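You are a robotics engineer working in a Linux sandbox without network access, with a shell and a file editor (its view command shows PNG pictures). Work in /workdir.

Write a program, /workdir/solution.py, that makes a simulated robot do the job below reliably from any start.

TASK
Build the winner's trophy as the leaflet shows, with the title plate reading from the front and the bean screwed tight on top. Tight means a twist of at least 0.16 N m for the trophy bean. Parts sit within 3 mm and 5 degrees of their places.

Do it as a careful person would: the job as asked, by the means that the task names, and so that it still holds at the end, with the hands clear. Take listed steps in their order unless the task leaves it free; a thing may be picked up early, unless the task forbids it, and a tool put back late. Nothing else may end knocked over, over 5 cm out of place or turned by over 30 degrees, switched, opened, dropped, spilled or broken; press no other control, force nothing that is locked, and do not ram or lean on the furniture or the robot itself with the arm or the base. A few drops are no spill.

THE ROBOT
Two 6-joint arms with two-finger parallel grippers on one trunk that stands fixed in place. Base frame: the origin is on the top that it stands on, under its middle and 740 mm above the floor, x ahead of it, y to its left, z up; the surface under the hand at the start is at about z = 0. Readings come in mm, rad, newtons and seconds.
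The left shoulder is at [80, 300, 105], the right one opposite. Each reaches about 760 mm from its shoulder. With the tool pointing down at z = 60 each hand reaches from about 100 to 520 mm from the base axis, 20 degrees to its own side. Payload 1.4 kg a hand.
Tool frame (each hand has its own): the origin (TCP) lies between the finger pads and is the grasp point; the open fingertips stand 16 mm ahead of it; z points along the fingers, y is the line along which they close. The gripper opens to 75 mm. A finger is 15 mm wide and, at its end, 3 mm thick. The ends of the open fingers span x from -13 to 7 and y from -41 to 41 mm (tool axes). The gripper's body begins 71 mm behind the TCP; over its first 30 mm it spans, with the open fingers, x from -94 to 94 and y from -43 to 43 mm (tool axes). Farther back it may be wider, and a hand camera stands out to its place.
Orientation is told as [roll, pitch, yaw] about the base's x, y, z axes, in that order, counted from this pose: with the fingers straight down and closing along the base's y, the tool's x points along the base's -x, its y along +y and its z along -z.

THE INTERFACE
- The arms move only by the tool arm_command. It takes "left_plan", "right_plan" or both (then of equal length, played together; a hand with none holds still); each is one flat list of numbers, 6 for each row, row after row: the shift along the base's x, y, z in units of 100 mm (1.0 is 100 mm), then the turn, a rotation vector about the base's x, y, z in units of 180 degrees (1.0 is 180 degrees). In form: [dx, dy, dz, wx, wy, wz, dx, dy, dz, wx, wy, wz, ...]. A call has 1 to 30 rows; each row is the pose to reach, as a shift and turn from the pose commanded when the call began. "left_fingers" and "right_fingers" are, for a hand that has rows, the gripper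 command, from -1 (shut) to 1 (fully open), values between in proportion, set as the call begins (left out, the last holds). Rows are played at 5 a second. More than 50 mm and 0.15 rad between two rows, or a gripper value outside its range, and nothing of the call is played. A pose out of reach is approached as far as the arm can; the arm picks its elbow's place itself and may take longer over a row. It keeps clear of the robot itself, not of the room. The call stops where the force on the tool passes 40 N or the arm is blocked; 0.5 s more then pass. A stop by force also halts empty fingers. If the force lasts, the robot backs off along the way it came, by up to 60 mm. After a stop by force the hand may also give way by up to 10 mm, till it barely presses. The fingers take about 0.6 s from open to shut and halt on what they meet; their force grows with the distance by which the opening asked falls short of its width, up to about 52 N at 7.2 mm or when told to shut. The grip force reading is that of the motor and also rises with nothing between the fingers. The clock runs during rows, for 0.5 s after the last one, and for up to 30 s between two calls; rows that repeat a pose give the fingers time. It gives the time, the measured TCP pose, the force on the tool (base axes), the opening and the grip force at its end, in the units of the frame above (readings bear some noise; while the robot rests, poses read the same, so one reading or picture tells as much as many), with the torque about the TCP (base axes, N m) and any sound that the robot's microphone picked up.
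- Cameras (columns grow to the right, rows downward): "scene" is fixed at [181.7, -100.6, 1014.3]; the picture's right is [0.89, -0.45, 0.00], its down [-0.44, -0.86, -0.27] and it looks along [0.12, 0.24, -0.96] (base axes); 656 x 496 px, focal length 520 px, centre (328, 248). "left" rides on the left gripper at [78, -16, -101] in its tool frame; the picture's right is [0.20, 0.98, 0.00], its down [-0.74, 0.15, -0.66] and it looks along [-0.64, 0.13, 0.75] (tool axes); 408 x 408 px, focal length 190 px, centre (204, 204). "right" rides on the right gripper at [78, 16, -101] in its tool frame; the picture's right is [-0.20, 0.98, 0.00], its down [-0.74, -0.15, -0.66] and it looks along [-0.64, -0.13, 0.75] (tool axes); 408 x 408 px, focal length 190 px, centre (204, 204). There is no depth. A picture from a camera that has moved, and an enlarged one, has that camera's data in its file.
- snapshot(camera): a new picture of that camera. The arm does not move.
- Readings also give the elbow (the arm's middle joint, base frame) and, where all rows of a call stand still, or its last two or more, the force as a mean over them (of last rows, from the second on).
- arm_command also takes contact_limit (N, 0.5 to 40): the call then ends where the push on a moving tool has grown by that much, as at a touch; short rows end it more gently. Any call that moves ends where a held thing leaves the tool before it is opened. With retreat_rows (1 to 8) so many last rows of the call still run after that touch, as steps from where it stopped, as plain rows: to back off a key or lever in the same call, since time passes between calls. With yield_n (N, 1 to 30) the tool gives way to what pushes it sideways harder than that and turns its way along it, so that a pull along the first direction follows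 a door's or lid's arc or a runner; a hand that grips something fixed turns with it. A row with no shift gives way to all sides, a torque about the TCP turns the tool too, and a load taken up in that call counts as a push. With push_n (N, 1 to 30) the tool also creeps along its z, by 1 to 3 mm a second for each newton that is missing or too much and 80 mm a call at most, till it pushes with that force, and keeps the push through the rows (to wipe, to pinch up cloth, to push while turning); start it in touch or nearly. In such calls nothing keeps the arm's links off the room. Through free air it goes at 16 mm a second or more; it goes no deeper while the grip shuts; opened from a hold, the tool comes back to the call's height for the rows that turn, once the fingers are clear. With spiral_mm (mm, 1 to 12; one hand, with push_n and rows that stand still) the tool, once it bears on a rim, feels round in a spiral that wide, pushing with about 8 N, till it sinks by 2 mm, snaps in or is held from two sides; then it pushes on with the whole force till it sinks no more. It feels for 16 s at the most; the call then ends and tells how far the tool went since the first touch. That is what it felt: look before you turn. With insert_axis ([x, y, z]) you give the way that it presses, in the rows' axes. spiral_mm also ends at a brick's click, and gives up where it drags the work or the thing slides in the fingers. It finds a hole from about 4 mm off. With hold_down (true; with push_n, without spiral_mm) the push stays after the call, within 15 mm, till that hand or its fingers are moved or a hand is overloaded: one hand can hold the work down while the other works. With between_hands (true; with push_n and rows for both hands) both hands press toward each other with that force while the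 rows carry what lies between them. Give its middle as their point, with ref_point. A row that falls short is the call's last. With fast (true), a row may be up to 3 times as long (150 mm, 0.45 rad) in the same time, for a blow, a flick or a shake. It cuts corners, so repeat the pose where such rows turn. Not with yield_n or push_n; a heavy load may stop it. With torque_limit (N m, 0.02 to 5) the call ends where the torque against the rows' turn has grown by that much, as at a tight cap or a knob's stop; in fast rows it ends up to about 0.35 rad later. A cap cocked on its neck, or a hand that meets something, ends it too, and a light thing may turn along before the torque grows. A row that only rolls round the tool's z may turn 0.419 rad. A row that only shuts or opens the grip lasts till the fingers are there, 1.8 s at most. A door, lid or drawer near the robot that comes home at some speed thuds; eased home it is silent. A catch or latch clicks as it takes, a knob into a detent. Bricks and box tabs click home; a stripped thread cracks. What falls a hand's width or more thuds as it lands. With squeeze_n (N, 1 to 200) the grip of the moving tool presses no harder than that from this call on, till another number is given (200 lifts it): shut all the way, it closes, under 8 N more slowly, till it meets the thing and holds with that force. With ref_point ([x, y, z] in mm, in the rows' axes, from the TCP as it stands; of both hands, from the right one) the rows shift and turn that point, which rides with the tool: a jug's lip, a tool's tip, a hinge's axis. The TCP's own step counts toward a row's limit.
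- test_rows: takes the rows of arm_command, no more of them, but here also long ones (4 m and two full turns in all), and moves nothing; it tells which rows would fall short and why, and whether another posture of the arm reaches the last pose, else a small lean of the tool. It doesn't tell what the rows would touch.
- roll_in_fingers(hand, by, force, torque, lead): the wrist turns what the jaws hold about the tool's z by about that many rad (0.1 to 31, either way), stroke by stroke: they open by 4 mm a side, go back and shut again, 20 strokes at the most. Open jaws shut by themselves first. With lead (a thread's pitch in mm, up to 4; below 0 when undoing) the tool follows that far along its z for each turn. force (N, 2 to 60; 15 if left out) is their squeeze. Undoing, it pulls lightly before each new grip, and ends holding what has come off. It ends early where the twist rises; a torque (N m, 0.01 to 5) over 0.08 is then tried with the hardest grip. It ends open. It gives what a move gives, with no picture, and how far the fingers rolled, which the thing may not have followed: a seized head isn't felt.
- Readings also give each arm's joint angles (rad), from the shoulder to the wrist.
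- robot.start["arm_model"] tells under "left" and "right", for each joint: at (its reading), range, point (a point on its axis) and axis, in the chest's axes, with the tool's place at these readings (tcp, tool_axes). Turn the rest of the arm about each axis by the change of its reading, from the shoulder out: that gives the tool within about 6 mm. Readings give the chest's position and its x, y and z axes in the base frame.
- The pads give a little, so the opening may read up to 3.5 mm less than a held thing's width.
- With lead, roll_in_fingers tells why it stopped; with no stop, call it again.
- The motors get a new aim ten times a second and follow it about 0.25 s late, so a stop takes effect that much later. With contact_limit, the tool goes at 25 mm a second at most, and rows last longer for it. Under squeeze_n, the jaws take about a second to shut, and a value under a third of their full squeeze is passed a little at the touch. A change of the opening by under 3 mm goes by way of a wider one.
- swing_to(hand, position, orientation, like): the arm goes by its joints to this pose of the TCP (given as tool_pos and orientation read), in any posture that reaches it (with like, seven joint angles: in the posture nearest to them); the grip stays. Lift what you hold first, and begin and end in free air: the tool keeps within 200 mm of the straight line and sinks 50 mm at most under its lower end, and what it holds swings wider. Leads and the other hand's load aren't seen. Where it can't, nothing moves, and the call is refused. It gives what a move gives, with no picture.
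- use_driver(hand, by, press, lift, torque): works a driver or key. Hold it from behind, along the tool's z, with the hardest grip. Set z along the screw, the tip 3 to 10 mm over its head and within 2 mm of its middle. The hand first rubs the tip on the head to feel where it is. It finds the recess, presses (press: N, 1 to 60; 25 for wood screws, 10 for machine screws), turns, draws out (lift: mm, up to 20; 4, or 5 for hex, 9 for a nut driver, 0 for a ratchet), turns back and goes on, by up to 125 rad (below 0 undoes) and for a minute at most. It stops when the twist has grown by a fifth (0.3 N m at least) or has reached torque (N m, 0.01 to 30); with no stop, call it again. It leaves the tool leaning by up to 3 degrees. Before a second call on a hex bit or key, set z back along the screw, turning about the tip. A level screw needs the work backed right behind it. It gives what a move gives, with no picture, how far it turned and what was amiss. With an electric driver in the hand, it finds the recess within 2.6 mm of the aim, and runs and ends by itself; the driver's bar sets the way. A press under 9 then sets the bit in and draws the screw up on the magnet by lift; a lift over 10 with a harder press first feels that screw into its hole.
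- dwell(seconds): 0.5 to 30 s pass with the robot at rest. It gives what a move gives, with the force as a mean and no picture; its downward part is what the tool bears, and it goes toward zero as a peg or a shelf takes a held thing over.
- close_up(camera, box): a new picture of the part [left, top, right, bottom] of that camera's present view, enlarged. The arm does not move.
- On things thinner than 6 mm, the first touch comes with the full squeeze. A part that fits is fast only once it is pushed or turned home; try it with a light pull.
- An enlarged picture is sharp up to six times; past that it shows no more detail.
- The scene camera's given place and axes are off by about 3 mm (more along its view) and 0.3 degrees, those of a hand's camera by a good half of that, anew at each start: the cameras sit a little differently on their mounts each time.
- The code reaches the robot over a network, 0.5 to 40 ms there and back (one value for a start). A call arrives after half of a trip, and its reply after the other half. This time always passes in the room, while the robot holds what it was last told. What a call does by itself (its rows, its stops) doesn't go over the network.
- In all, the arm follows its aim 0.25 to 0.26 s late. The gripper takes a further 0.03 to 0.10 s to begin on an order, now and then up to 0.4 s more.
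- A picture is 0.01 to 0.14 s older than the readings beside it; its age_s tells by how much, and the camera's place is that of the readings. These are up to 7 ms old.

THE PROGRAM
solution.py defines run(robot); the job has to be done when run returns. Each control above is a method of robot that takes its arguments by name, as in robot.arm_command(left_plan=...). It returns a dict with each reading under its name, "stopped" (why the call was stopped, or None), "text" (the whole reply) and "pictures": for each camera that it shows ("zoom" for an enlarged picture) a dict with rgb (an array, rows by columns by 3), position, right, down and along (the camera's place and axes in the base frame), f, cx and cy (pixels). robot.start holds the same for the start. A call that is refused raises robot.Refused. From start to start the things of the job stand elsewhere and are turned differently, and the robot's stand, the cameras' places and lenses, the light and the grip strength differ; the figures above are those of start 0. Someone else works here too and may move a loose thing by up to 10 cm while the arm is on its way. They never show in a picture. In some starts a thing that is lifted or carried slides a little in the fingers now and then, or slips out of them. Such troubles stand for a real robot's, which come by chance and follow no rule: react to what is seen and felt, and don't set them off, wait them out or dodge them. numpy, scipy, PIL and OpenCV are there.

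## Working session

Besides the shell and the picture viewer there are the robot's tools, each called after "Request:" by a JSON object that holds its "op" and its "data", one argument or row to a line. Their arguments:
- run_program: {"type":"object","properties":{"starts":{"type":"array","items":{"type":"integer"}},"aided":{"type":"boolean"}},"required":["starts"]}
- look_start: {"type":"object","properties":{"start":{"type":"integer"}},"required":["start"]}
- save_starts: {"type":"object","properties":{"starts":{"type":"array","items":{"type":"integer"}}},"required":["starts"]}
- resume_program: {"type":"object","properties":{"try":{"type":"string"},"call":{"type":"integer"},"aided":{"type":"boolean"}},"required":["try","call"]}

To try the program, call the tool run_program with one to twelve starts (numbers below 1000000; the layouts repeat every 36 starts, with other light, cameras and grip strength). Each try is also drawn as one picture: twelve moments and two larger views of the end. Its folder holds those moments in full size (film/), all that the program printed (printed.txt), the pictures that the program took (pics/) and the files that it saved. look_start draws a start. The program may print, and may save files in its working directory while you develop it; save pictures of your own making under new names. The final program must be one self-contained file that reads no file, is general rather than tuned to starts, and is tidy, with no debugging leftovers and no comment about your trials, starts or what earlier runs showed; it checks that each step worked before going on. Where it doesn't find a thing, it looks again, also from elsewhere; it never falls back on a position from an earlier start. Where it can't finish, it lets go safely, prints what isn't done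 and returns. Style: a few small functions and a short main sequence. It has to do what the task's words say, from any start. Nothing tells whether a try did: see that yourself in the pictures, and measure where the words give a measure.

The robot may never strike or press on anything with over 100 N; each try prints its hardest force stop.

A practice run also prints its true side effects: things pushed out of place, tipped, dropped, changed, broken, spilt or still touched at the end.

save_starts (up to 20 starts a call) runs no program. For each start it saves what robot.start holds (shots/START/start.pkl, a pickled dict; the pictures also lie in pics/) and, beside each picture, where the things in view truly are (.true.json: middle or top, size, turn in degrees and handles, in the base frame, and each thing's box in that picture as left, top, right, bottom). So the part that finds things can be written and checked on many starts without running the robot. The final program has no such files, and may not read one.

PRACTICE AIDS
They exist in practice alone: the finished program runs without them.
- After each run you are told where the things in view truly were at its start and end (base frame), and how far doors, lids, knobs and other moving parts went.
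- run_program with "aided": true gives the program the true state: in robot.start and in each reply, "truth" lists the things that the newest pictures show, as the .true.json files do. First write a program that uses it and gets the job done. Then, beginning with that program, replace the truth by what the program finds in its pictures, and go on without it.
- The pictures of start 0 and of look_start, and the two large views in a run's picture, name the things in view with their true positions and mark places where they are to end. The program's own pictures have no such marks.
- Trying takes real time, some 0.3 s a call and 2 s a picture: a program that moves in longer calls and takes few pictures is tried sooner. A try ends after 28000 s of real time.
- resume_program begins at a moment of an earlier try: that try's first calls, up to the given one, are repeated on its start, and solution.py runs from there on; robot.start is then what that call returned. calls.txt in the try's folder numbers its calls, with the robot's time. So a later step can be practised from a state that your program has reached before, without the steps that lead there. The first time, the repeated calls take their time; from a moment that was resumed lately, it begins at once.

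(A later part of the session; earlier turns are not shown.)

```bash
cd /workdir; cat src/g_*.py src/h_*.py src/i_*.py
```

```text
# ---------------------------------------------------------------- moving

class Trouble(Exception):
    """A step did not work out."""


FLOOR = (block((-900, 1200), (-1200, 1200), (-50, 0)), np.eye(4))
SELF_MARGIN = 14.0  # the robot keeps this much room round its own parts


class Space:
    """Tells how far an arm, with what it holds, stays from everything else.

    The other arm is taken where it is, or at all the postures given.
    """

    def __init__(self, world, hand, opening=None, ignore=(), load=None, floor=None, others=(None,)):
        self.world, self.hand = world, hand
        self.opening = world.opening[hand] if opening is None else opening
        load = {name: inv(world.frame(hand)) @ world.frame(name) for name in world.things(hand)} if load is None else load
        self.load = [(solid, grip) for name, grip in load.items() for solid in SOLIDS[name]]
        self.fixed = world.bodies(name for name in world.things() if name not in (*ignore, *load))
        self.other = [body for joints in others for body in world.arm_bodies(OTHER[hand], joints)]
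        self.floor = [] if floor is None else [(FLOOR[0], pose(floor * Z))]

    def room(self, joints, enough=40.0):
        frames = self.world.links(self.hand, joints)
        hand = hand_bodies(self.hand, frames[6], self.opening) + [(s, frames[6] @ grip) for s, grip in self.load]
        links = link_bodies(frames)
        enough = clearance(hand + links[1:], self.fixed, enough)
        enough = clearance(hand + links[3:], self.floor, enough)
        enough = clearance(hand + links[1:], self.other, enough + SELF_MARGIN) - SELF_MARGIN
        return clearance(hand, links[:2], enough + SELF_MARGIN / 2) - SELF_MARGIN / 2

    def route(self, start, goal, margin):
        """Corners of a free way between two postures, from two trees that grow toward each other. None if it fails.

        The way keeps the margin, except close to an end that has less room itself.
        """
        ends = [(end, self.room(end) - 2) for end in (start, goal)]

        def free(joints):
            needed = min(margin, *(room + 1.5 * margin * norm(joints - end) for end, room in ends))
            return self.room(joints, needed + 1) > needed

        def open_way(a, b):
            count = int(np.abs(b - a) @ (560, 560, 480, 260, 200, 140) / 30) + 1
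            return all(free(a + (b - a) * t) for t in np.random.default_rng(0).permutation(count + 1) / count)

        def shortened(way):
            if len(way) < 3:
                return way
            skip = next(i for i in range(len(way) - 1, 0, -1) if i == 1 or open_way(way[0], way[i]))
            return way[:1] + shortened(way[skip:])

        chance, trees = np.random.default_rng(0), [[[start]], [[goal]]]
        high = np.array([0, -0.25, 1.5, 0.9, 0, 0])
        for count in range(250):
            grown, other = trees[count % 2], trees[1 - count % 2]
            way = grown[0]
            if count:
                aim = start + (goal - start) * chance.random(6)
                aim += (high - aim) * chance.random() * (0, 1, 1, 1, 1, 1) + chance.normal(0, 0.1 + count / 400, 6)
                way = min(grown, key=lambda w: norm(w[-1] - aim))
                aim = way[-1] + (np.clip(aim, LOW + 0.05, HIGH - 0.05) - way[-1]) * chance.uniform(0.3, 1)
                if not open_way(way[-1], aim):
                    continue
                way = way + [aim]
                grown.append(way)
            rest = min(other, key=lambda w: norm(w[-1] - way[-1]))
            if open_way(way[-1], rest[-1]):
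                return shortened((way + rest[::-1])[::-1 if count % 2 else 1])
        return None


def in_steps(hand, start, end):
    """Postures from start (left out) to end, each within one row of the one before."""
    tools = [chain(hand, start + (end - start) * t)[6] for t in np.linspace(0, 1, 6)]
    pace = max(max(norm((a - b)[:3, 3]) / 40, norm(turn_of(a @ inv(b))) / 0.125) for a, b in zip(tools, tools[1:]))
    count = int(5 * pace) + 1
    return [start + (end - start) * t for t in np.arange(1, count + 1) / count]


class Drive:
    """What an arm was last told, which way its joints were going, and how far they hang under their commands."""

    def __init__(self, world, hand):
        self.aim, self.command = world.joints[hand], chain(hand, world.motors[hand])[6]
        self.lead, self.sag = np.zeros(6), np.zeros(6)


class Rig:
    """The robot, moved and read through the filter."""

    def __init__(self, robot):
        self.robot, self.reply, self.world = robot, robot.start, World(robot.start)
        self.drives = {hand: Drive(self.world, hand) for hand in SIDE}
        self.lenses = {name: View(self.world, name, picture) for name, picture in robot.start["pictures"].items()}

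    def call(self, control, **arguments):
        try:
            reply = getattr(self.robot, control)(**arguments)
        except self.robot.Refused as refusal:
            raise Trouble(f"{control} was refused: {refusal}") from refusal
        if "left_tool_pos" in reply:
            self.reply = reply
            self.world.read(reply)
        return reply

    def play(self, hand, way, touching=False, **options):
        """Runs through joint postures, leading each joint by its friction. Tells whether a torque limit ended it.

        The joints are soft: where a move may touch something, aiming past it makes a gentle push.
        """
        world, drive = self.world, self.drives[hand]
        start = last = drive.aim if touching else world.joints[hand]
        postures = [joints for a, b in zip([start, *way], way) for joints in in_steps(hand, a, b)]
        while postures:
            origin, tools = drive.command, []
            while postures and len(tools) < 27:
                joints = postures.pop(0)
                change = np.where(abs(way[-1] - start) + abs(joints - start) > 0.004, joints - last, 0)
                drive.lead, drive.aim, last = np.clip(drive.lead + change / 0.0015, -1, 1), joints, joints
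                command = chain(hand, joints + drive.sag + drive.lead * (FRICTION + BACKLASH))[6]
                tools, drive.command = tools + between(drive.command, command, 48, 0.145), command
                world.follow(hand, np.where(abs(joints - way[-1]) > 0.012, joints, world.motors[hand]))
            rows = [np.r_[(tool - origin)[:3, 3] / 100, turn_of(tool @ inv(origin)) / pi] for tool in tools + tools[-1:]]
            reply = self.call("arm_command", **{hand + "_plan": np.ravel(rows).tolist()}, **options)
            stopped = reply["stopped"] or next((key for key in reply if "out of reach" in key), None)
            if stopped:
                self.drives[hand] = Drive(world, hand)
                if "torque_limit" in options and "torque" in stopped:
                    return True
                raise Trouble(f"the {hand} arm was stopped: {stopped}")
        if not touching:
            drive.sag += (last + drive.lead * BACKLASH - world.motors[hand]) * min(0.35 + 3 * norm(last - start), 0.8)
        return False

    def line(self, hand, *tools, step=25.0, touching=False, **options):
        """Moves the tool along straight lines."""
        starts = [self.world.links(hand, self.drives[hand].aim if touching else None)[6], *tools]
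        postures = [self.world.solve(hand, tool, 0.0) for a, b in zip(starts, tools) for tool in between(a, b, step, 0.12)]
        if any(joints is None for joints in postures):
            raise Trouble(f"the {hand} arm cannot reach along its way")
        return self.play(hand, postures, touching, **options)

    def travel(self, hand, goal, **options):
        """Moves to a posture by a way that keeps clear of everything and well above the loose parts."""
        if goal is None:
            raise Trouble(f"the {hand} arm cannot reach its goal")
        start, space = self.world.joints[hand], Space(self.world, hand, floor=50)
        if np.abs(goal - start).max() < 0.02 and not options:
            return
        way = space.route(start, goal, 24.0) or space.route(start, goal, 12.0)
        if way is None:
            raise Trouble(f"the {hand} arm finds no free way")
        self.play(hand, way[1:], **options)

    def fingers(self, hand, opening, squeeze=200):
        self.play(hand, [self.drives[hand].aim] * (6 if opening == 0 else 2), touching=True,
                  squeeze_n=squeeze, **{hand + "_fingers": min(opening / 37.5 - 1, 1)})
        return self.world.opening[hand]

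    def view(self, camera, point=None, radius=0.0):
        """A new picture; with a point, enlarged round it. None if that is out of the camera's field."""
        if point is None:
            return View(self.world, camera, self.call("snapshot", camera=camera)["pictures"][camera])
        lens = self.lenses[camera]
        pixel, depth = lens.project(point)
        if depth < 30 or not lens.within(pixel):
            return None
        half = lens.size / 2 * np.clip(2 * radius * lens.focal / depth / lens.size.min(), 1 / 6, 1)
        middle = np.clip(pixel, half, lens.size - half)
        box = [int(round(value)) for value in (*(middle - half), *(middle + half))]
        return View(self.world, camera, self.call("close_up", camera=camera, box=box)["pictures"]["zoom"])

    def measure(self, camera, name, spot=None, radius=None, also=(), needed=0.6):
        """Takes a close look at a thing, or at a spot on it, and fits it and the things named."""
        points = np.vstack([solid.points for solid in SOLIDS[name]])
        middle = (points.min(0) + points.max(0)) / 2
        point = carry(self.world.frame(name), middle if spot is None else spot)
        doubt = np.sqrt(np.linalg.eigvalsh(self.world.doubt(name, camera + " camera", point))[1])
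        view = self.view(camera, point, (radius or 1.15 * norm(points - middle, axis=1).max()) + 3 * doubt + 3)
        if view is None:
            return None
        share = fit(view, name, needed)
        for other in also:
            fit(view, other, needed)
        return share


# ---------------------------------------------------------------- choosing where to look from

def bearing(hand, point):
    return atan2(point[1] - 300 * SIDE[hand], point[0] - 60)


def lookouts(world, hand, point, distances, tilts, others=(None,)):
    """Free postures from which the hand's camera has a clear sight of the point, best first."""
    space, mount = Space(world, hand, floor=50, others=others), world.tree[hand + " camera"][1][:3, 3]
    screens = world.bodies(n for n in ("leaflet", "stand") if n in world.tree) + world.arm_bodies(OTHER[hand], others[0])
    for swing, distance, tilt in itertools.product((0, 20, -20, 40, -40, 65, -65, 90, -90), distances, tilts):
        axes = pointing(bearing(hand, point) + radians(swing), radians(tilt))
        tool = pose(point - carry(axes, mount + distance * np.array([-0.26, 0.1 * SIDE[hand], 0.96]))) @ axes
        joints = world.solve(hand, tool, 0.06)
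        if joints is not None and space.room(joints) > 18 and not hidden(carry(tool, mount), point[None], screens, 0)[0]:
            yield joints


def rise(rig, hand):
    """From wherever the hand starts, straight up and then back to a high posture."""
    tool = rig.world.frame(hand)
    heading = bearing(hand, tool[:3, 3])
    back = -30 * np.array([np.cos(heading), np.sin(heading), 0]) * (norm(tool[:2, 3] - (60, 300 * SIDE[hand])) > 300)
    rig.line(hand, pose((*(tool[:3, 3] + back)[:2], 270)) @ pointing(heading, radians(45)))


def calibrate(rig, hand):
    """Finds how the camera sits on its mount, from the open fingertips."""
    rig.world.put("fingertips", hand, pose(), spread(0.05, 0.05))
    share = rig.measure(hand, "fingertips", (0, 0, 10), 46)
    del rig.world.tree["fingertips"]
    return share



def look_round(rig, camera):
    """Takes a close look at all that stands out in a camera's picture. Gives the names of the things recognised."""
    wide = rig.view(camera)
    segments, looked_at = Segments(wide), []
    for patch in segments.patches:
        if any(old[patch].mean() > 0.5 and (name or patch.sum() > 0.6 * old.sum()) for old, name in looked_at):
            continue
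        if any(segments.guesses(patch)):
            pixels = np.argwhere(patch)[:, ::-1] + 0.5
            point = wide.ground(pixels.mean(0, keepdims=True))[0]
            radius = (1.5 * np.abs(pixels - pixels.mean(0)).max() + 4) * wide.project(point)[1] / wide.focal
            view = rig.view(camera, point, radius)
            looked_at.append((patch, view and recognise(view, point)))
    return {name for _, name in looked_at if name}


# ---------------------------------------------------------------- planning grips

# The width between the fingers, and how high the fingertips stay above the part's base.
GRIPS = dict(foot=(56, 1.8), column=(34, 6), collar=(42, 1.8), stem=(26, 2.5), saucer=(28, 13.5), cup=(57, 22),
             lid=(24, 9), bean=(23, 22), plate=(3, 22))
SEAT = dict(zip(ORDER + ["bean"], PLINTH_TOP + np.cumsum([0] + [HEIGHT[name] for name in ORDER])), plate=PLINTH_TOP)
MOUTH = dict(dict.fromkeys(SEAT, ROD_TOP), plate=51.0)  # where a part begins to go on or in
FINAL_YAW = dict(plate=0.0, cup=-pi / 2)
STEEP = radians(57)  # from this tilt on, the rod passes the palm
SWINGS = np.radians([0, 15, -15, 30, -30, 45, -45, 60, -60, 75, -75, 90, -90, 105, -105, 120, -120, 135, -135])


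def rest_posture(hand):
    return np.array([0.6 * SIDE[hand], -0.3, 1.4, 1.0, 0, 0])


def opening_for(name):
    return min(GRIPS[name][0] + (30 if name == "bean" else 22), 75)


def grip_on(name, heading, tilt):
    """The tool in the part's frame."""
    return pose(GRIPS[name][1] * Z, heading * Z) @ pose(-2.5 * X) @ pointing(0, tilt) @ pose(-CORNER)


def heading_of(tool):
    return atan2(-tool[0, 1], tool[1, 1])


def tilt_of(tool):
    return atan2(-tool[2, 0], -tool[2, 2])


def over(world, name, height, yaw=0.0):
    """A part's frame at some height on the upright line through its place."""
    return world.frame("plinth") @ pose((SLOT_X if name == "plate" else ROD_X, 0, height), yaw * Z)


def least_room(space, tools):
    """The least clearance over these tool poses; below zero if one is out of reach."""
    postures = [space.world.solve(space.hand, tool, 0.05) for tool in tools]
    if any(joints is None for joints in postures):
        return -99.0
    return min(space.room(joints, 20.0) for joints in postures)


def working_space(world, hand, name):
    """The room for a hand at the trophy, where its fingers may come close to the parts below."""
    below = [part for part in ORDER if SEAT[part] < SEAT[name]]
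    return Space(world, hand, GRIPS[name][0] + 12, [name, *below], {}, -5, [rest_posture(OTHER[hand])])


def leaned(name, grip, tilt):
    """The grip after the hand has pivoted about its pads to another tilt."""
    pads = pose((GRIPS[name][1] + 5) * Z, heading_of(grip) * Z)
    return pads @ pose(turn=(tilt_of(grip) - tilt) * Y) @ inv(pads) @ grip


def way_down(world, hand, name, grip, yaw):
    """Heights and grips that take a part down to its place, as far as the hand has room."""
    space, way, height = working_space(world, hand, name), [], MOUTH[name] + 22
    while True:
        if height < MOUTH[name] - 45 and SEAT[name] + GRIPS[name][1] < ROD_TOP - 80 and tilt_of(grip) < STEEP - 0.01:
            turned = leaned(name, grip, STEEP)
            if least_room(space, [over(world, name, way[-1][0], yaw) @ turned]) > 8:
                grip = turned
                way.append((way[-1][0], grip))
        if least_room(space, [over(world, name, max(height, PLINTH_TOP + 7), yaw) @ grip]) < 7:
            return way
        way.append((height, grip))
        if height == SEAT[name]:
            return way
        height = max(height - 14, SEAT[name])


def best_way_down(world, hand, name, grip):
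    """The cost, the part's turn and the way with which the hand gets it closest to its place."""
    line, best = over(world, name, 0), (np.inf, None, [])
    swings = dict(plate=[], bean=np.radians(range(48, -1, -6))).get(name, SWINGS[:11])
    yaws = [bearing(hand, line[:3, 3]) + swing - heading_of(line @ grip) for swing in swings]
    for yaw in ([FINAL_YAW[name]] if name in FINAL_YAW else []) + yaws:
        way = way_down(world, hand, name, grip, yaw)
        if way and way[-1][0] <= max(MOUTH[name] - 35, SEAT[name]):
            cost = way[-1][0] - SEAT[name] + 25 * (yaw != FINAL_YAW.get(name, yaw))
            if cost < best[0] - 5:
                best = cost, yaw, way
            if way[-1][0] == SEAT[name]:
                break
    return best


def headings_on(name, base):
    """Headings of the hand, in the part's frame, at which the fingers find a good hold."""
    if name in ("plate", "bean"):
        return [pi / 2, -pi / 2] if name == "plate" else [0, pi, 0.5, -0.5, pi + 0.5, pi - 0.5, pi / 2, -pi / 2]
    return [heading for heading in base + SWINGS if name != "cup" or abs(np.sin(heading)) < 0.82]


def grips_at(world, hand, name, tilt):
    """Rooms and grips with which the hand can take the part from where it stands, the roomiest first."""
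    frame = world.frame(name)
    space = Space(world, hand, opening_for(name), [name] + ["rest"] * (name == "plate"), {}, None, [rest_posture(OTHER[hand])])
    grips = [grip_on(name, heading, tilt) for heading in headings_on(name, bearing(hand, frame[:3, 3]) - yaw_of(frame))]
    rooms = [least_room(space, [raised(frame @ grip, height) for height in (0, 70)]) for grip in grips]
    return [(rooms[i], grips[i]) for i in np.argsort(np.negative(rooms), kind="stable") if rooms[i] > 3]


def best_plan(world, name):
    """The hand, grip, turn and way for a part. The way is empty if that hand can take it but not put it in place."""
    plans = []
    tilts = (10, 20, 30, 0) if name == "plate" else (35, 28, 42, 22, 15)
    for hand, (rank, tilt) in itertools.product(SIDE, enumerate(tilts)):
        price = 3 * rank + abs(norm(world.frame(name)[:2, 3] - (60, 300 * SIDE[hand])) - 300) / 100
        if plans and min(plan[0] for plan in plans) < price:
            continue
        for room, grip in grips_at(world, hand, name, radians(tilt))[:None if name in FINAL_YAW else 1]:
            cost, yaw, way = best_way_down(world, hand, name, grip)
            plans.append((price + 20 - room + 20 / room - 1 + min(cost, 200), hand, grip, yaw, way))
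    if not plans:
        raise Trouble(f"no hand can take the {name}")
    return min(plans, key=lambda plan: plan[0])[1:]


def swing_range(world, hand, name, tilt):
    """The least and the greatest heading, in the plinth's frame, at which a hand can hold a part on the rod."""
    space, line = working_space(world, hand, name), over(world, name, 0)
    middle, heights = bearing(hand, line[:3, 3]) - yaw_of(line), (SEAT[name], SEAT[name] + 9)

    def free(heading):
        return least_room(space, [over(world, name, z) @ grip_on(name, heading, tilt) for z in heights]) > 8

    return [[middle, *itertools.takewhile(free, middle + sign * np.radians(range(3, 90, 3)))][-1] for sign in (-1, 1)]
```

```bash
cd /workdir; cat src/j_*.py; for f in hooks begin m2 m3 e10 det c2 sub; do echo "#### $f"; cat dev/$f.py; done; cat dev/build.sh
```

```text
# ---------------------------------------------------------------- handling one part

SQUEEZE = 35
IN_FINGERS = spread((1.0, 0.3, 1.0), (0.6, 1.5, 0.6))


def grip_of(world, name):
    return inv(world.frame(name)) @ world.frame(world.tree[name][0])


def miss(world, name):
    """Where the part's base is, counted from the mouth of its place."""
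    return carry(inv(over(world, name, MOUTH[name])), world.frame(name)[:3, 3])


def book_held(world, hand, name, held):
    """A held part can slide and pivot along the pads, and a round one can spin, but it cannot leave their plane."""
    spin = spread(0, (0, 0, 3 * (name != "plate")))
    world.put(name, hand, held, np.c_[adjoint(inv(held)) * IN_FINGERS, spin])


def height_of(world, name):
    return MOUTH[name] + miss(world, name)[2]


def turn_in_place(world, name):
    return yaw_of(inv(world.frame("plinth")) @ world.frame(name))


def book_placed(world, name):
    height = max(height_of(world, name), SEAT[name]) if name == "bean" else SEAT[name]
    place = inv(world.frame("plinth")) @ over(world, name, height, 0 if name == "plate" else turn_in_place(world, name))
    world.put(name, "plinth", place, spread((0.4, 0.5, 0.8), (1, 1, 0.3) if name == "plate" else (0.3, 0.3, 3)))


def close_on(rig, hand, name, grip, squeeze=SQUEEZE):
    """Shuts the fingers, which centre the part between them."""
    world = rig.world
    off = inv(world.frame(hand)) @ world.frame(name) @ grip
    width = rig.fingers(hand, 0, squeeze)
    note('closed',name,'%.1f'%width,off[:3,3],turn_of(off)*57.3,force(rig,hand))
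    if not max(GRIPS[name][0] - 6, 1.2) < width < GRIPS[name][0] + (11 if name == "bean" else 4):
        raise Trouble(f"the fingers did not get the {name}")
    book_held(world, hand, name, pose(off[:3, 3] * (1, 0, 1), turn_of(off) * Y) @ inv(grip))


def make_way(rig, hand, tools):
    """Sends the other hand to rest if it is near where this one is to work."""
    world, other = rig.world, OTHER[hand]
    if least_room(Space(world, hand, 75, ignore=world.things(), load={}), tools) < 15:
        rig.travel(other, rest_posture(other))


def watch(rig, hand, name, work=()):
    """Brings a hand to where its camera sees the mouth of a part's place, clear of the other hand and of its work."""
    world = rig.world
    point = over(world, name, MOUTH[name] - 5)[:3, 3]
    tilts = (30, 45, 15) if name == "plate" else (60, 45, 75, 30)
    others = [None] + [world.solve(OTHER[hand], tool, -0.2) for tool in work]
    rig.travel(hand, next(lookouts(world, hand, point, (260, 230, 300, 350), tilts, others), rest_posture(hand)))


def see_standing(rig, hand, name):
    """Checks through the hand's camera that a loose part is still where it was."""
    if name == "plate" and rig.world.tree[name][0] == "rest":
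        share = rig.measure(hand, "rest", also=[name], needed=0.5)
    else:
        share = rig.measure(hand, name, needed=0.5)
    if (share or 0) < 0.5:
        raise Trouble(f"the {name} is not where it was")


def take(rig, hand, name, grip):
    world = rig.world
    make_way(rig, hand, [raised(world.frame(name) @ grip, height) for height in (0, 70)])
    rig.travel(hand, world.solve(hand, raised(world.frame(name) @ grip, 70)),
               squeeze_n=200, **{hand + "_fingers": opening_for(name) / 37.5 - 1})
    world.loosen(world.tree[name][0] or name, spread((1, 1, 0), (0, 0, 0.5)))
    for height, step in ((14, 15), (0, 2.5)):
        see_standing(rig, hand, name)
        rig.line(hand, raised(world.frame(name) @ grip, height), step=step, touching=height == 0)
    close_on(rig, hand, name, grip)
    rig.line(hand, raised(world.frame(hand), 25), step=8, touching=True)
    rig.line(hand, raised(world.frame(hand), 45))


def look_at_mouth(rig, hand, name):
    """Both cameras measure the held part against the rod or the slot."""
    spot = (SLOT_X, 0, 60) if name == "plate" else (ROD_X, 0, ROD_TOP)
    radius = dict(plate=58, saucer=48, cup=55, lid=42, bean=50).get(name, 36)
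    below = dict(lid=["cup"], bean=["lid"]).get(name, [])
    for camera in (OTHER[hand], hand):
        rig.measure(camera, "plinth", spot, radius, also=below + [name], needed=0.5)
    note('seen',miss(rig.world,name),'sd',np.sqrt(np.diag(rig.world.doubt(name,'plinth',rig.world.frame(name)[:3,3]))),'in hand',rig.world.state[rig.world.slots[name]]*[1,1,1,57,57,57])


def enter(rig, hand, name, yaw, work):
    """Brings a held part over its place and starts it onto the rod or into the slot."""
    world = rig.world
    depth = min(MOUTH[name] - SEAT[name], 14)

    def at(height, shift=(0, 0, 0)):
        return pose(shift) @ over(world, name, MOUTH[name] + height, yaw) @ grip_of(world, name)

    make_way(rig, hand, work)
    rig.travel(hand, world.solve(hand, at(22)))
    watch(rig, OTHER[hand], name, work)
    world.loosen("plinth", spread((0.4, 0.4, 0), (0, 0, 0.2)))
    world.loosen(name, world.give[name])
    look_at_mouth(rig, hand, name)
    for _ in range(5):
        rig.line(hand, at(18), touching=True)
        rig.line(hand, at(5), step=2.5)
        look_at_mouth(rig, hand, name)
        if norm(miss(world, name)[:2]) > 2.8:
            continue
        rig.line(hand, at(-4), step=1.5, touching=True)
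        note('at -4',miss(world,name),force(rig,hand))
        if norm(miss(world, name)[:2]) > 2.8:
            continue
        rig.line(hand, at(-depth - 4), step=2.5, touching=True)
        note('pushed',miss(world,name),force(rig,hand))
        if name == "bean":
            return
        if miss(world, name)[2] > -0.7 * depth:
            circle = [min(t, 6, 2 * (4 * pi - t)) * np.array([np.cos(t), np.sin(t), 0]) for t in np.linspace(0, 4 * pi, 24)]
            rig.line(hand, *[at(-depth - 4, shift) for shift in circle], touching=True)
            note('wiggled',miss(world,name),force(rig,hand))
        world.loosen(name, world.give[name])
        look_at_mouth(rig, hand, name)
        if miss(world, name)[2] < -0.7 * depth and norm(miss(world, name)[:2]) < 3:
            return
    raise Trouble(f"the {name} does not go into its place")


def lower(rig, hand, name, yaw, way):
    """Follows the rod down; where the palm would meet its tip, the hand pivots on a light grip."""
    world = rig.world
    for (height, _), (next_height, _) in zip(way, way[1:]):
        if height == next_height:
            rig.line(hand, over(world, name, height, yaw) @ grip_of(world, name), step=10)
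            note('before pivot',miss(world,name),force(rig,hand))
            rig.fingers(hand, 0, 6)
            grip = grip_of(world, name)
            tilts = [*np.linspace(tilt_of(grip), STEEP + 1.8 / HEIGHT[name], 6)[1:], STEEP]
            rig.line(hand, *[over(world, name, height, yaw) @ leaned(name, grip, t) for t in tilts], touching=True)
            book_held(world, hand, name, inv(world.frame(hand)) @ over(world, name, height_of(world, name), yaw))
            note('pivoted',miss(world,name),force(rig,hand),world.opening[hand],TRUTH[name])
    grip = grip_of(world, name)
    rig.line(hand, over(world, name, way[-1][0] + 10, yaw) @ grip, step=10, touching=True)
    note('low',miss(world,name)+(0,0,MOUTH[name]-SEAT[name]),force(rig,hand))
    rig.line(hand, over(world, name, way[-1][0] - 2, yaw) @ grip, step=3, touching=True)
    note('seat',miss(world,name)+(0,0,MOUTH[name]-SEAT[name]),force(rig,hand))


def open_round(rig, hand, name):
    """Stops pushing and opens the fingers round a part that is in its place."""
    book_placed(rig.world, name)
    rig.play(hand, [rig.world.joints[hand]], touching=True)
    rig.fingers(hand, GRIPS[name][0] + (28 if name == "bean" else 12))


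def standoff(world, hand, tool):
    """A pose behind this one, along the fingers or, where the wrist would run out, flatter."""
    behind = [pose(carry(pointing(heading_of(tool), tilt), -60 * Z)) @ raised(tool, 3)
              for tilt in np.linspace(tilt_of(tool), pi / 2, 6)]
    return next((pose_ for pose_ in behind if world.solve(hand, pose_) is not None), behind[0])


def draw_back(rig, hand):
    rig.line(hand, standoff(rig.world, hand, rig.world.frame(hand)), step=12)


def twist(rig, hand, name, angle, pace=0.115, sink=0.0, **options):
    """Turns a held part about the rod, by so many rad a row. Tells whether a torque limit ended the turn."""
    world = rig.world
    height, yaw, grip = height_of(world, name) - sink, turn_in_place(world, name), grip_of(world, name)
    turns = np.linspace(0, angle, int(abs(angle) / pace) + 2)[1:]
    return rig.line(hand, *[over(world, name, height, yaw + turn) @ grip for turn in turns], touching=True, **options)


def swing_round(rig, hand, heading):
    """Takes the open fingers round the bean to another heading."""
    world = rig.world
    tool, line = inv(world.frame("plinth")) @ world.frame(hand), over(world, "bean", height_of(world, "bean"))
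    angle = wrap(heading_of(tool) - heading)
    turns = np.linspace(angle, 0, int(abs(angle) / 0.115) + 2)[1:]
    rig.line(hand, *[line @ grip_on("bean", heading + turn, tilt_of(tool)) for turn in turns])


def reach_for(rig, hand, name, heading, tilt, work):
    """Brings the open fingers round a part on the rod, with the other hand looking on."""
    world = rig.world
    tool = over(world, name, height_of(world, name)) @ grip_on(name, heading, tilt)
    work = [over(world, name, SEAT[name]) @ grip_on(name, turned, tilt) for turned in work]
    work.append(standoff(world, hand, tool))
    make_way(rig, hand, work)
    rig.travel(hand, world.solve(hand, standoff(world, hand, tool)),
               squeeze_n=200, **{hand + "_fingers": opening_for(name) / 37.5 - 1})
    watch(rig, OTHER[hand], name, work)
    for camera in (OTHER[hand], hand):
        rig.measure(camera, name, also=["plinth"])
    rig.line(hand, over(world, name, height_of(world, name)) @ grip_on(name, heading, tilt), step=8)


def put_in_place(rig, name):
    world = rig.world
    hand, grip, yaw, way = best_plan(world, name)
    note('=====',name,hand,'tilt %.0f'%(tilt_of(grip)*57.3),'ends',way[-1][0]-SEAT[name],'yaw %.0f'%(yaw*57.3))
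    work = [over(world, name, height, yaw) @ held for height, held in way[::3] + way[-1:]]
    if name == "bean":
        stroke = wrap(swing_range(world, hand, name, tilt_of(grip))[0] + 0.06 - yaw - heading_of(grip))
        work += [over(world, name, SEAT[name], yaw + share * stroke) @ grip for share in (1, 0.75, 0.25, 0.5)]
    take(rig, hand, name, grip)
    enter(rig, hand, name, yaw, work + [standoff(world, hand, work[-1])])
    if name == "bean":
        twist(rig, hand, name, stroke, 0.06, 8)
    elif name != "plate":
        lower(rig, hand, name, yaw, way)
    open_round(rig, hand, name)
    if name == "bean":
        swing_round(rig, hand, yaw + heading_of(grip) + stroke / 2)
    draw_back(rig, hand)
    share = rig.measure(hand, name, also=["plinth"])
    note('seated',share,world.state[world.slots[name]]*[1,1,1,57,57,57],TRUTH[name],TRUTH['plinth'])
#### hooks
# ======== development hooks
import pickle, time, traceback
np.set_printoptions(precision=2,suppress=True,linewidth=170)
LOG=[]; NOTES=open('notes.txt','w'); SHOTS=[]; TRUTH={}; NCALL=[0]
def note(*a): print('[%d]'%NCALL[0],*a,file=NOTES,flush=True)
_call=Rig.call
def call(self,control,**k):
    r=_call(self,control,**k); NCALL[0]+=1
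    for t in r.get('truth') or []: TRUTH[t['name'].split()[-1]]=t
    e={a:b for a,b in r.items() if a not in('pictures','text')}; e['pics']={c:{a:b for a,b in p.items() if a!='rgb'} for c,p in (r.get('pictures') or {}).items()}
    LOG.append(dict(n=NCALL[0],control=control,args=k,r=e,tree={n:(v[0],self.world.frame(n)) for n,v in self.world.tree.items()} if e['pics'] else None,hands={h:self.world.frame(h) for h in SIDE}))
    if r.get('stopped'): note('STOPPED',r['stopped'])
    for a in r:
        if 'reach' in a or 'sound' in a or 'heard' in a or 'clear' in a: note('!!',a,r[a])
    return r
Rig.call=call
_fit=fit
def fit(view,name,needed=0.6):
    w=view.world; mid=lambda: carry(w.frame(name),(0,0,HEIGHT.get(name,20)/2)); rel=lambda: carry(inv(w.frame(view.camera)),mid())
    a=rel(); s=_fit(view,name,needed); b=rel()
    if s is not None:
        ray=a/norm(a); d=b-a; LOG[-1].setdefault('fits',[]).append((name,s,s>=needed)); LOG[-1]['after']={n:(v[0],w.frame(n)) for n,v in w.tree.items()}
        note('   fit',view.camera[:-7],name,'share %.2f side %.1f depth %.1f (d %.0f f %.0f)'%(s,norm(d-ray*(d@ray)),d@ray,norm(a),view.focal))
        if not hasattr(view,'im'): view.im=view.rgb.copy(); SHOTS.append((NCALL[0],view.im))
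        sp,_=outline(view,name,9)
        for p in view.project(carry(w.frame(name),sp))[0]: cv2.circle(view.im,(int(p[0]*16-8),int(p[1]*16-8)),16,(0,255,0) if s>=needed else (255,0,0),-1,cv2.LINE_AA,4)
    return s
def put_truth(w,T,sp=spread((4,4,.1),(.1,.1,3))):
    for n,t in T.items():
        yaw=radians(t['yaw']+(90 if n in('plinth','plate','rest','leaflet') else 0)); F=pose([*t['centre'][:2],8 if n=='plate' else 0],yaw*Z)
        w.put(n,None,F@pose(-10*X) if n=='cup' else F,sp)
    if 'rest' in T: w.put('plate','rest',pose(8*Z),spread((.3,.7,.2),(.1,1,.2)))
def finish(robot):
    st={a:b for a,b in robot.start.items() if a!='pictures'}; st['pictures']=robot.start['pictures']
    pickle.dump(dict(start=st,log=LOG,shots=[(n,cv2.imencode('.jpg',im[...,::-1],[1,88])[1]) for n,im in SHOTS]),open('log.pkl','wb'))
DEBUG=True
def force(rig,h): return np.array(rig.reply.get(h+'_mean force',rig.reply[h+'_contact_force']))
STATES={}
def save_state(rig,tag):
    rig.play('left',[rig.drives['left'].aim],touching=True)
    d=dict(world=rig.world.__dict__,drives={h:d.__dict__ for h,d in rig.drives.items()},n=NCALL[0],truth=dict(TRUTH),lenses={k:dict(rgb=np.zeros((*v.size[::-1],3),np.uint8),f=v.focal,cx=v.centre[0],cy=v.centre[1]) for k,v in rig.lenses.items()},extra={k:v for k,v in rig.__dict__.items() if k not in('robot','reply','world','drives','lenses')})
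    import zlib; open('state_%s_%d.pkl'%(tag,NCALL[0]),'wb').write(zlib.compress(pickle.dumps(d))); note('SAVED',tag,rig.reply['time'])
def load_state(robot):
    import zlib,base64; d=pickle.loads(zlib.decompress(base64.b64decode(STATE))); rig=Rig.__new__(Rig); rig.robot,rig.reply=robot,robot.start
    rig.world=World.__new__(World); rig.world.__dict__.update(d['world']); rig.drives={}
    for h,v in d['drives'].items(): rig.drives[h]=Drive.__new__(Drive); rig.drives[h].__dict__.update(v)
    rig.lenses={k:View(rig.world,k,p) for k,p in d['lenses'].items()}; NCALL[0]=d['n']; TRUTH.update(d['truth']); rig.__dict__.update(d['extra'])
    note('RESUMED',robot.start['time'],[np.abs(World(dict(robot.start,pictures={c:dict(position=[0,0,0],right=X,down=Y,along=Z) for c in('left','right','scene')})).motors[h]-rig.world.motors[h]).max() for h in SIDE]); return rig
def guarded(body):
    def run(robot):
        for t in robot.start.get('truth') or []: TRUTH[t['name'].split()[-1]]=t
        try: body(robot)
        except Exception: traceback.print_exc(limit=-4)
        finally: finish(robot)
    return run
#### begin
def begin(robot):
    rig=Rig(robot); w=rig.world
    for h in SIDE: note('cal',calibrate(rig,h),w.state[w.slots[h+' camera']])
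    for h in SIDE: rise(rig,h)
    rig.view('scene'); [rig.view(h) for h in SIDE]
    put_truth(w,TRUTH); rig.measure('scene','plinth')
    for h in SIDE:
        rig.travel(h,next(lookouts(w,h,w.frame('plinth')[:3,3]+60*Z,(330,300,360),(30,45,20))))
        rig.measure(h,'plinth',(0,0,80),150)
        watch(rig,h,'foot'); rig.measure(h,'plinth',(ROD_X,0,ROD_TOP-15),40,needed=.5)
    return rig
def aided_step(rig,name):
    for k in range(3):
        try: put_in_place(rig,name); break
        except Trouble as e:
            note('TROUBLE',e)
            if 'is not where' not in str(e): raise
            rig.view('scene'); [rig.view(h) for h in SIDE]; note('again',TRUTH[name]); put_truth(rig.world,{n:TRUTH[n] for n in ([name] if name!='plate' else ['rest','plate'])})
            for h in SIDE:
                if rig.world.frame(h)[2,3]<70: rig.line(h,raised(rig.world.frame(h),70))
    save_state(rig,name)
#### m2
def body(robot):
    rig=begin(robot); save_state(rig,'begin')
    for name in ['plate']+ORDER: aided_step(rig,name)
run=guarded(body)
#### m3
def body(robot):
    rig=load_state(robot)
    for name in ORDER: aided_step(rig,name)
run=guarded(body)
#### e10
def mom(rig,h): return np.array(rig.reply[h+'_moment'])
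def tb(): return [(n,TRUTH[n]['centre'],TRUTH[n]['yaw'],TRUTH[n]['tilt']) for n in ('bean','plinth')]+[TRUTH[n]['yaw'] for n in('lid','cup')]
def body(robot):
    rig=load_state(robot); w=rig.world; name='bean'
    put_in_place(rig,name); save_state(rig,'beanon')
    tilt=radians(45); hand=max(SIDE,key=lambda h:np.ptp(swing_range(w,h,name,tilt))); lo,hi=swing_range(w,hand,name,tilt); note(hand,lo*57.3,hi*57.3)
    reach_for(rig,hand,name,(lo+hi)/2,tilt,np.linspace(lo,hi,5))
    def regrip(sq,look):
        swing_round(rig,hand,hi)
        if look: rig.measure(OTHER[hand],name,also=['lid']); note('seen',miss(w,name),turn_in_place(w,name)*57.3,tb())
        close_on(rig,hand,name,grip_on(name,hi-turn_in_place(w,name),tilt),sq)
    for k in range(20):
        regrip(20,k%2==1); m0=mom(rig,hand)
        s=twist(rig,hand,name,lo-hi,torque_limit=0.2); note('stroke',k,s,rig.reply['time'],miss(w,name),force(rig,hand),m0,mom(rig,hand),tb())
        if s: note(rig.reply['text'][:600])
        open_round(rig,hand,name); note('opened',tb())
        if s: break
    for lim in (.15,.25,.35,.5,.8,1.2):
        regrip(200,lim==.15); m0=mom(rig,hand); y0=heading_of(w.frame(hand))
        s=twist(rig,hand,name,-.6,.02,torque_limit=lim); note('tighten',lim,s,rig.reply['time'],(heading_of(w.frame(hand))-y0)*57.3,force(rig,hand),m0,mom(rig,hand),tb())
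        open_round(rig,hand,name); note('opened',tb())
    swing_round(rig,hand,(lo+hi)/2); draw_back(rig,hand); rig.view('scene')
run=guarded(body)
#### det
"""offline test of the detector on recorded survey panoramas: det.py START..."""
import sys,os,time; sys.path.insert(0,'/workdir/dev')
from pans import *; from mont import mont
G={}; exec(compile(open('/workdir/dev/lib.py').read(),'/workdir/dev/lib.py','exec'),G); globals().update({k:v for k,v in G.items() if not k.startswith('__')})
np.set_printoptions(precision=2,suppress=True,linewidth=170)
V=os.environ.get('V'); G['note']=lambda *a: print('    ',*a) if V else None
from util import wire
def full(p):
    big=rgb(p).astype(np.float32); wide=p['wide']['rgb']; k=big.shape[1]//wide.shape[1]; out=cv2.resize(wide,None,fx=k,fy=k,interpolation=cv2.INTER_CUBIC); H,W=wide.shape[:2]
    for j in range(big.shape[0]//H):
        for i in range(k):
            s=np.s_[j*H:j*H+H,i*W:i*W+W]; out[s]=np.clip(big[s]*(out[s].mean((0,1))/big[s].mean((0,1))),0,255)
    return out,k
class Cam:
    class Refused(Exception): pass
    def set(s,p): s.p=p; s.big,s.k=full(p)
    def snapshot(s,camera): return dict(pictures={camera:s.p['wide']})
    def close_up(s,camera,box):
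        p=s.p['wide']; H,W=p['rgb'].shape[:2]; k=W/(box[2]-box[0]); s.n+=1; b=np.array(box)*s.k
        im=cv2.resize(s.big[b[1]:b[3],b[0]:b[2]],(W,H),interpolation=cv2.INTER_CUBIC if k>s.k else cv2.INTER_AREA)
        return dict(pictures={'zoom':dict(p,rgb=im,f=p['f']*k,cx=(p['cx']-box[0])*k,cy=(p['cy']-box[1])*k)})
def true_frame(n,t):
    yaw=radians(t['yaw']+(90 if n in('plinth','plate','rest','leaflet') else 0)); F=pose([*t['centre'][:2],8 if n=='plate' else 0],yaw*Z); return F@pose(-10*X) if n=='cup' else F
def err(w,n,T):
    F=true_frame(n,T[n]); d=(w.frame(n)-F)[:2,3]; y=wrap((yaw_of(w.frame(n))-yaw_of(F))*(2 if n=='bean' else 1))/(2 if n=='bean' else 1)
    return '%s(%.0f%s)'%(n,norm(d),'/%.0f°'%(y*57.3) if n in FIRST_YAWS else '')
def start(f):
    D=pickle.load(open(f,'rb')); rig=Rig.__new__(Rig); rig.robot=Cam(); rig.robot.n=0; w=rig.world=World.__new__(World); w.__dict__.update(copy.deepcopy(D['pans'][0]['world'])); rig.lenses={}; w.hunches={}
    return D,rig,w
def goto(rig,p):
    w=rig.world
    for h in SIDE: w.follow(h,p['world']['motors'][h]); w.joints[h]=p['world']['joints'][h]
    rig.robot.set(p); rig.lenses[p['cam']]=View(w,p['cam'],p['wide'])
if __name__=='__main__':
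  ims=[]
  for f in runs():
    if '/030_' not in f or (sys.argv[1:] and str(tag(f)) not in sys.argv[1:]): continue
    D,rig,w=start(f); T=D['truth']; t0=time.time(); P=D['pans']; order=[0,4,1,5,2,6,3,7]+list(range(8,len(P))); first={}
    for k,i in enumerate(order):
        p=P[i]; goto(rig,p); seen=look_round(rig,p['cam'])
        bad=[err(w,n,T) for n in seen if norm((w.frame(n)-true_frame(n,T[n]))[:2,3])>30 or n in('cup','plinth','rest','leaflet') and abs(wrap(yaw_of(w.frame(n))-yaw_of(true_frame(n,T[n]))))>.09]
        if bad: print('   BAD',tag(f),k,bad)
        for n in seen: first.setdefault(n,k)
        if os.environ.get('L') or V: print(' ',k,p['cam'],p['tag'],' '.join(err(w,n,T) for n in seen))
        im=cv2.resize(rig.robot.big,(816,816),interpolation=cv2.INTER_AREA); q=p['wide']; q=dict(f=2*q['f'],cx=2*q['cx'],cy=2*q['cy'])
        for n in w.things():
            if n!='stand': wire(im,q,w.frame(p['cam']+' camera'),w.bodies([n]),(0,255,0) if n in seen else (255,0,0))
        im=cv2.resize(im[:600][::-1,::-1],(496,365),interpolation=cv2.INTER_AREA); cv2.putText(im,f"{k} {p['cam']} {p['tag']}",(4,20),0,.6,(255,255,0),2); ims.append(im)
    print(tag(f),'%.0fs'%(time.time()-t0),rig.robot.n,'pics; last new at',max(first.values()),' '.join(err(w,n,T) if n in w.tree else n.upper()+(' hunch(%.0f)'%norm(w.hunches[n][:2]-T[n]['centre'][:2]) if n in w.hunches else ' MISSING') for n in TINTS),flush=True)
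  if len(sys.argv)==2: mont(ims,3,'/workdir/tmp/a.png')
#### c2
import copy
PANS=[]
def panorama(rig,cam,zoom,rows,tag):
    W,H=rig.lenses[cam].size; w,h=W//zoom,H//zoom
    wide=rig.call('snapshot',camera=cam)['pictures'][cam]
    tiles=[[rig.call('close_up',camera=cam,box=[int(i*w),int(j*h),int(i*w+w),int(j*h+h)])['pictures']['zoom'] for i in range(zoom)] for j in range(rows)]
    rgb=np.vstack([np.hstack([t['rgb'] for t in row]) for row in tiles]); p={k:v for k,v in tiles[0][0].items() if k!='rgb'}
    PANS.append(dict(cam=cam,tag=tag,pic=p,jpg=cv2.imencode('.jpg',rgb[...,::-1],[1,96,cv2.IMWRITE_JPEG_SAMPLING_FACTOR,cv2.IMWRITE_JPEG_SAMPLING_FACTOR_444])[1],wide=wide,world=copy.deepcopy(rig.world.__dict__),truth=copy.deepcopy(TRUTH),t=time.time()))
def body(robot):
  t0=time.time()
  try:
    rig=Rig(robot); w=rig.world
    for h in SIDE: note('cal',calibrate(rig,h),w.state[w.slots[h+' camera']])
    for h in SIDE: rise(rig,h)
    for h in SIDE: rig.play(h,[rest_posture(h)])
    def post(h,swing,r,z,tilt):
        return joints_for(h,pose((60,300*SIDE[h],0),radians(swing)*SIDE[h]*Z)@pose((r,0,z))@pointing(0,radians(tilt)))
    for h in SIDE:
        for sw in (-55,-10,35,80):
            rig.travel(h,post(h,sw,210,270,31)); panorama(rig,h,3,2,'high%d'%sw)
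        rig.travel(h,rest_posture(h))
    rig.view('scene'); put_truth(w,TRUTH)
    for h in SIDE:
        for sw in (-80,-25):
            j=post(h,sw,170,170,10)
            if Space(w,h).room(j)>35: rig.travel(h,j); panorama(rig,h,3,2,'low%d'%sw)
        rig.travel(h,rest_posture(h))
  finally:
    pickle.dump(dict(pans=PANS,truth=TRUTH),open('pans.pkl','wb')); print('wall',time.strftime('%T',time.gmtime(t0)),time.strftime('%T',time.gmtime()),'cpu',time.process_time())
run=guarded(body)
#### sub
def sub(p,*pairs):
    s=open(p).read()
    for a,b in zip(pairs[::2],pairs[1::2]):
        assert s.count(a)==1,(p,a,s.count(a)); s=s.replace(a,b)
    open(p,'w').write(s)
#!/bin/bash
# usage: build.sh [extra dev files]; writes lib.py (sources only) and solution.py
cd /workdir; cat src/[a-z]_*.py > dev/lib.py; cat dev/lib.py "$@" > solution.py
```

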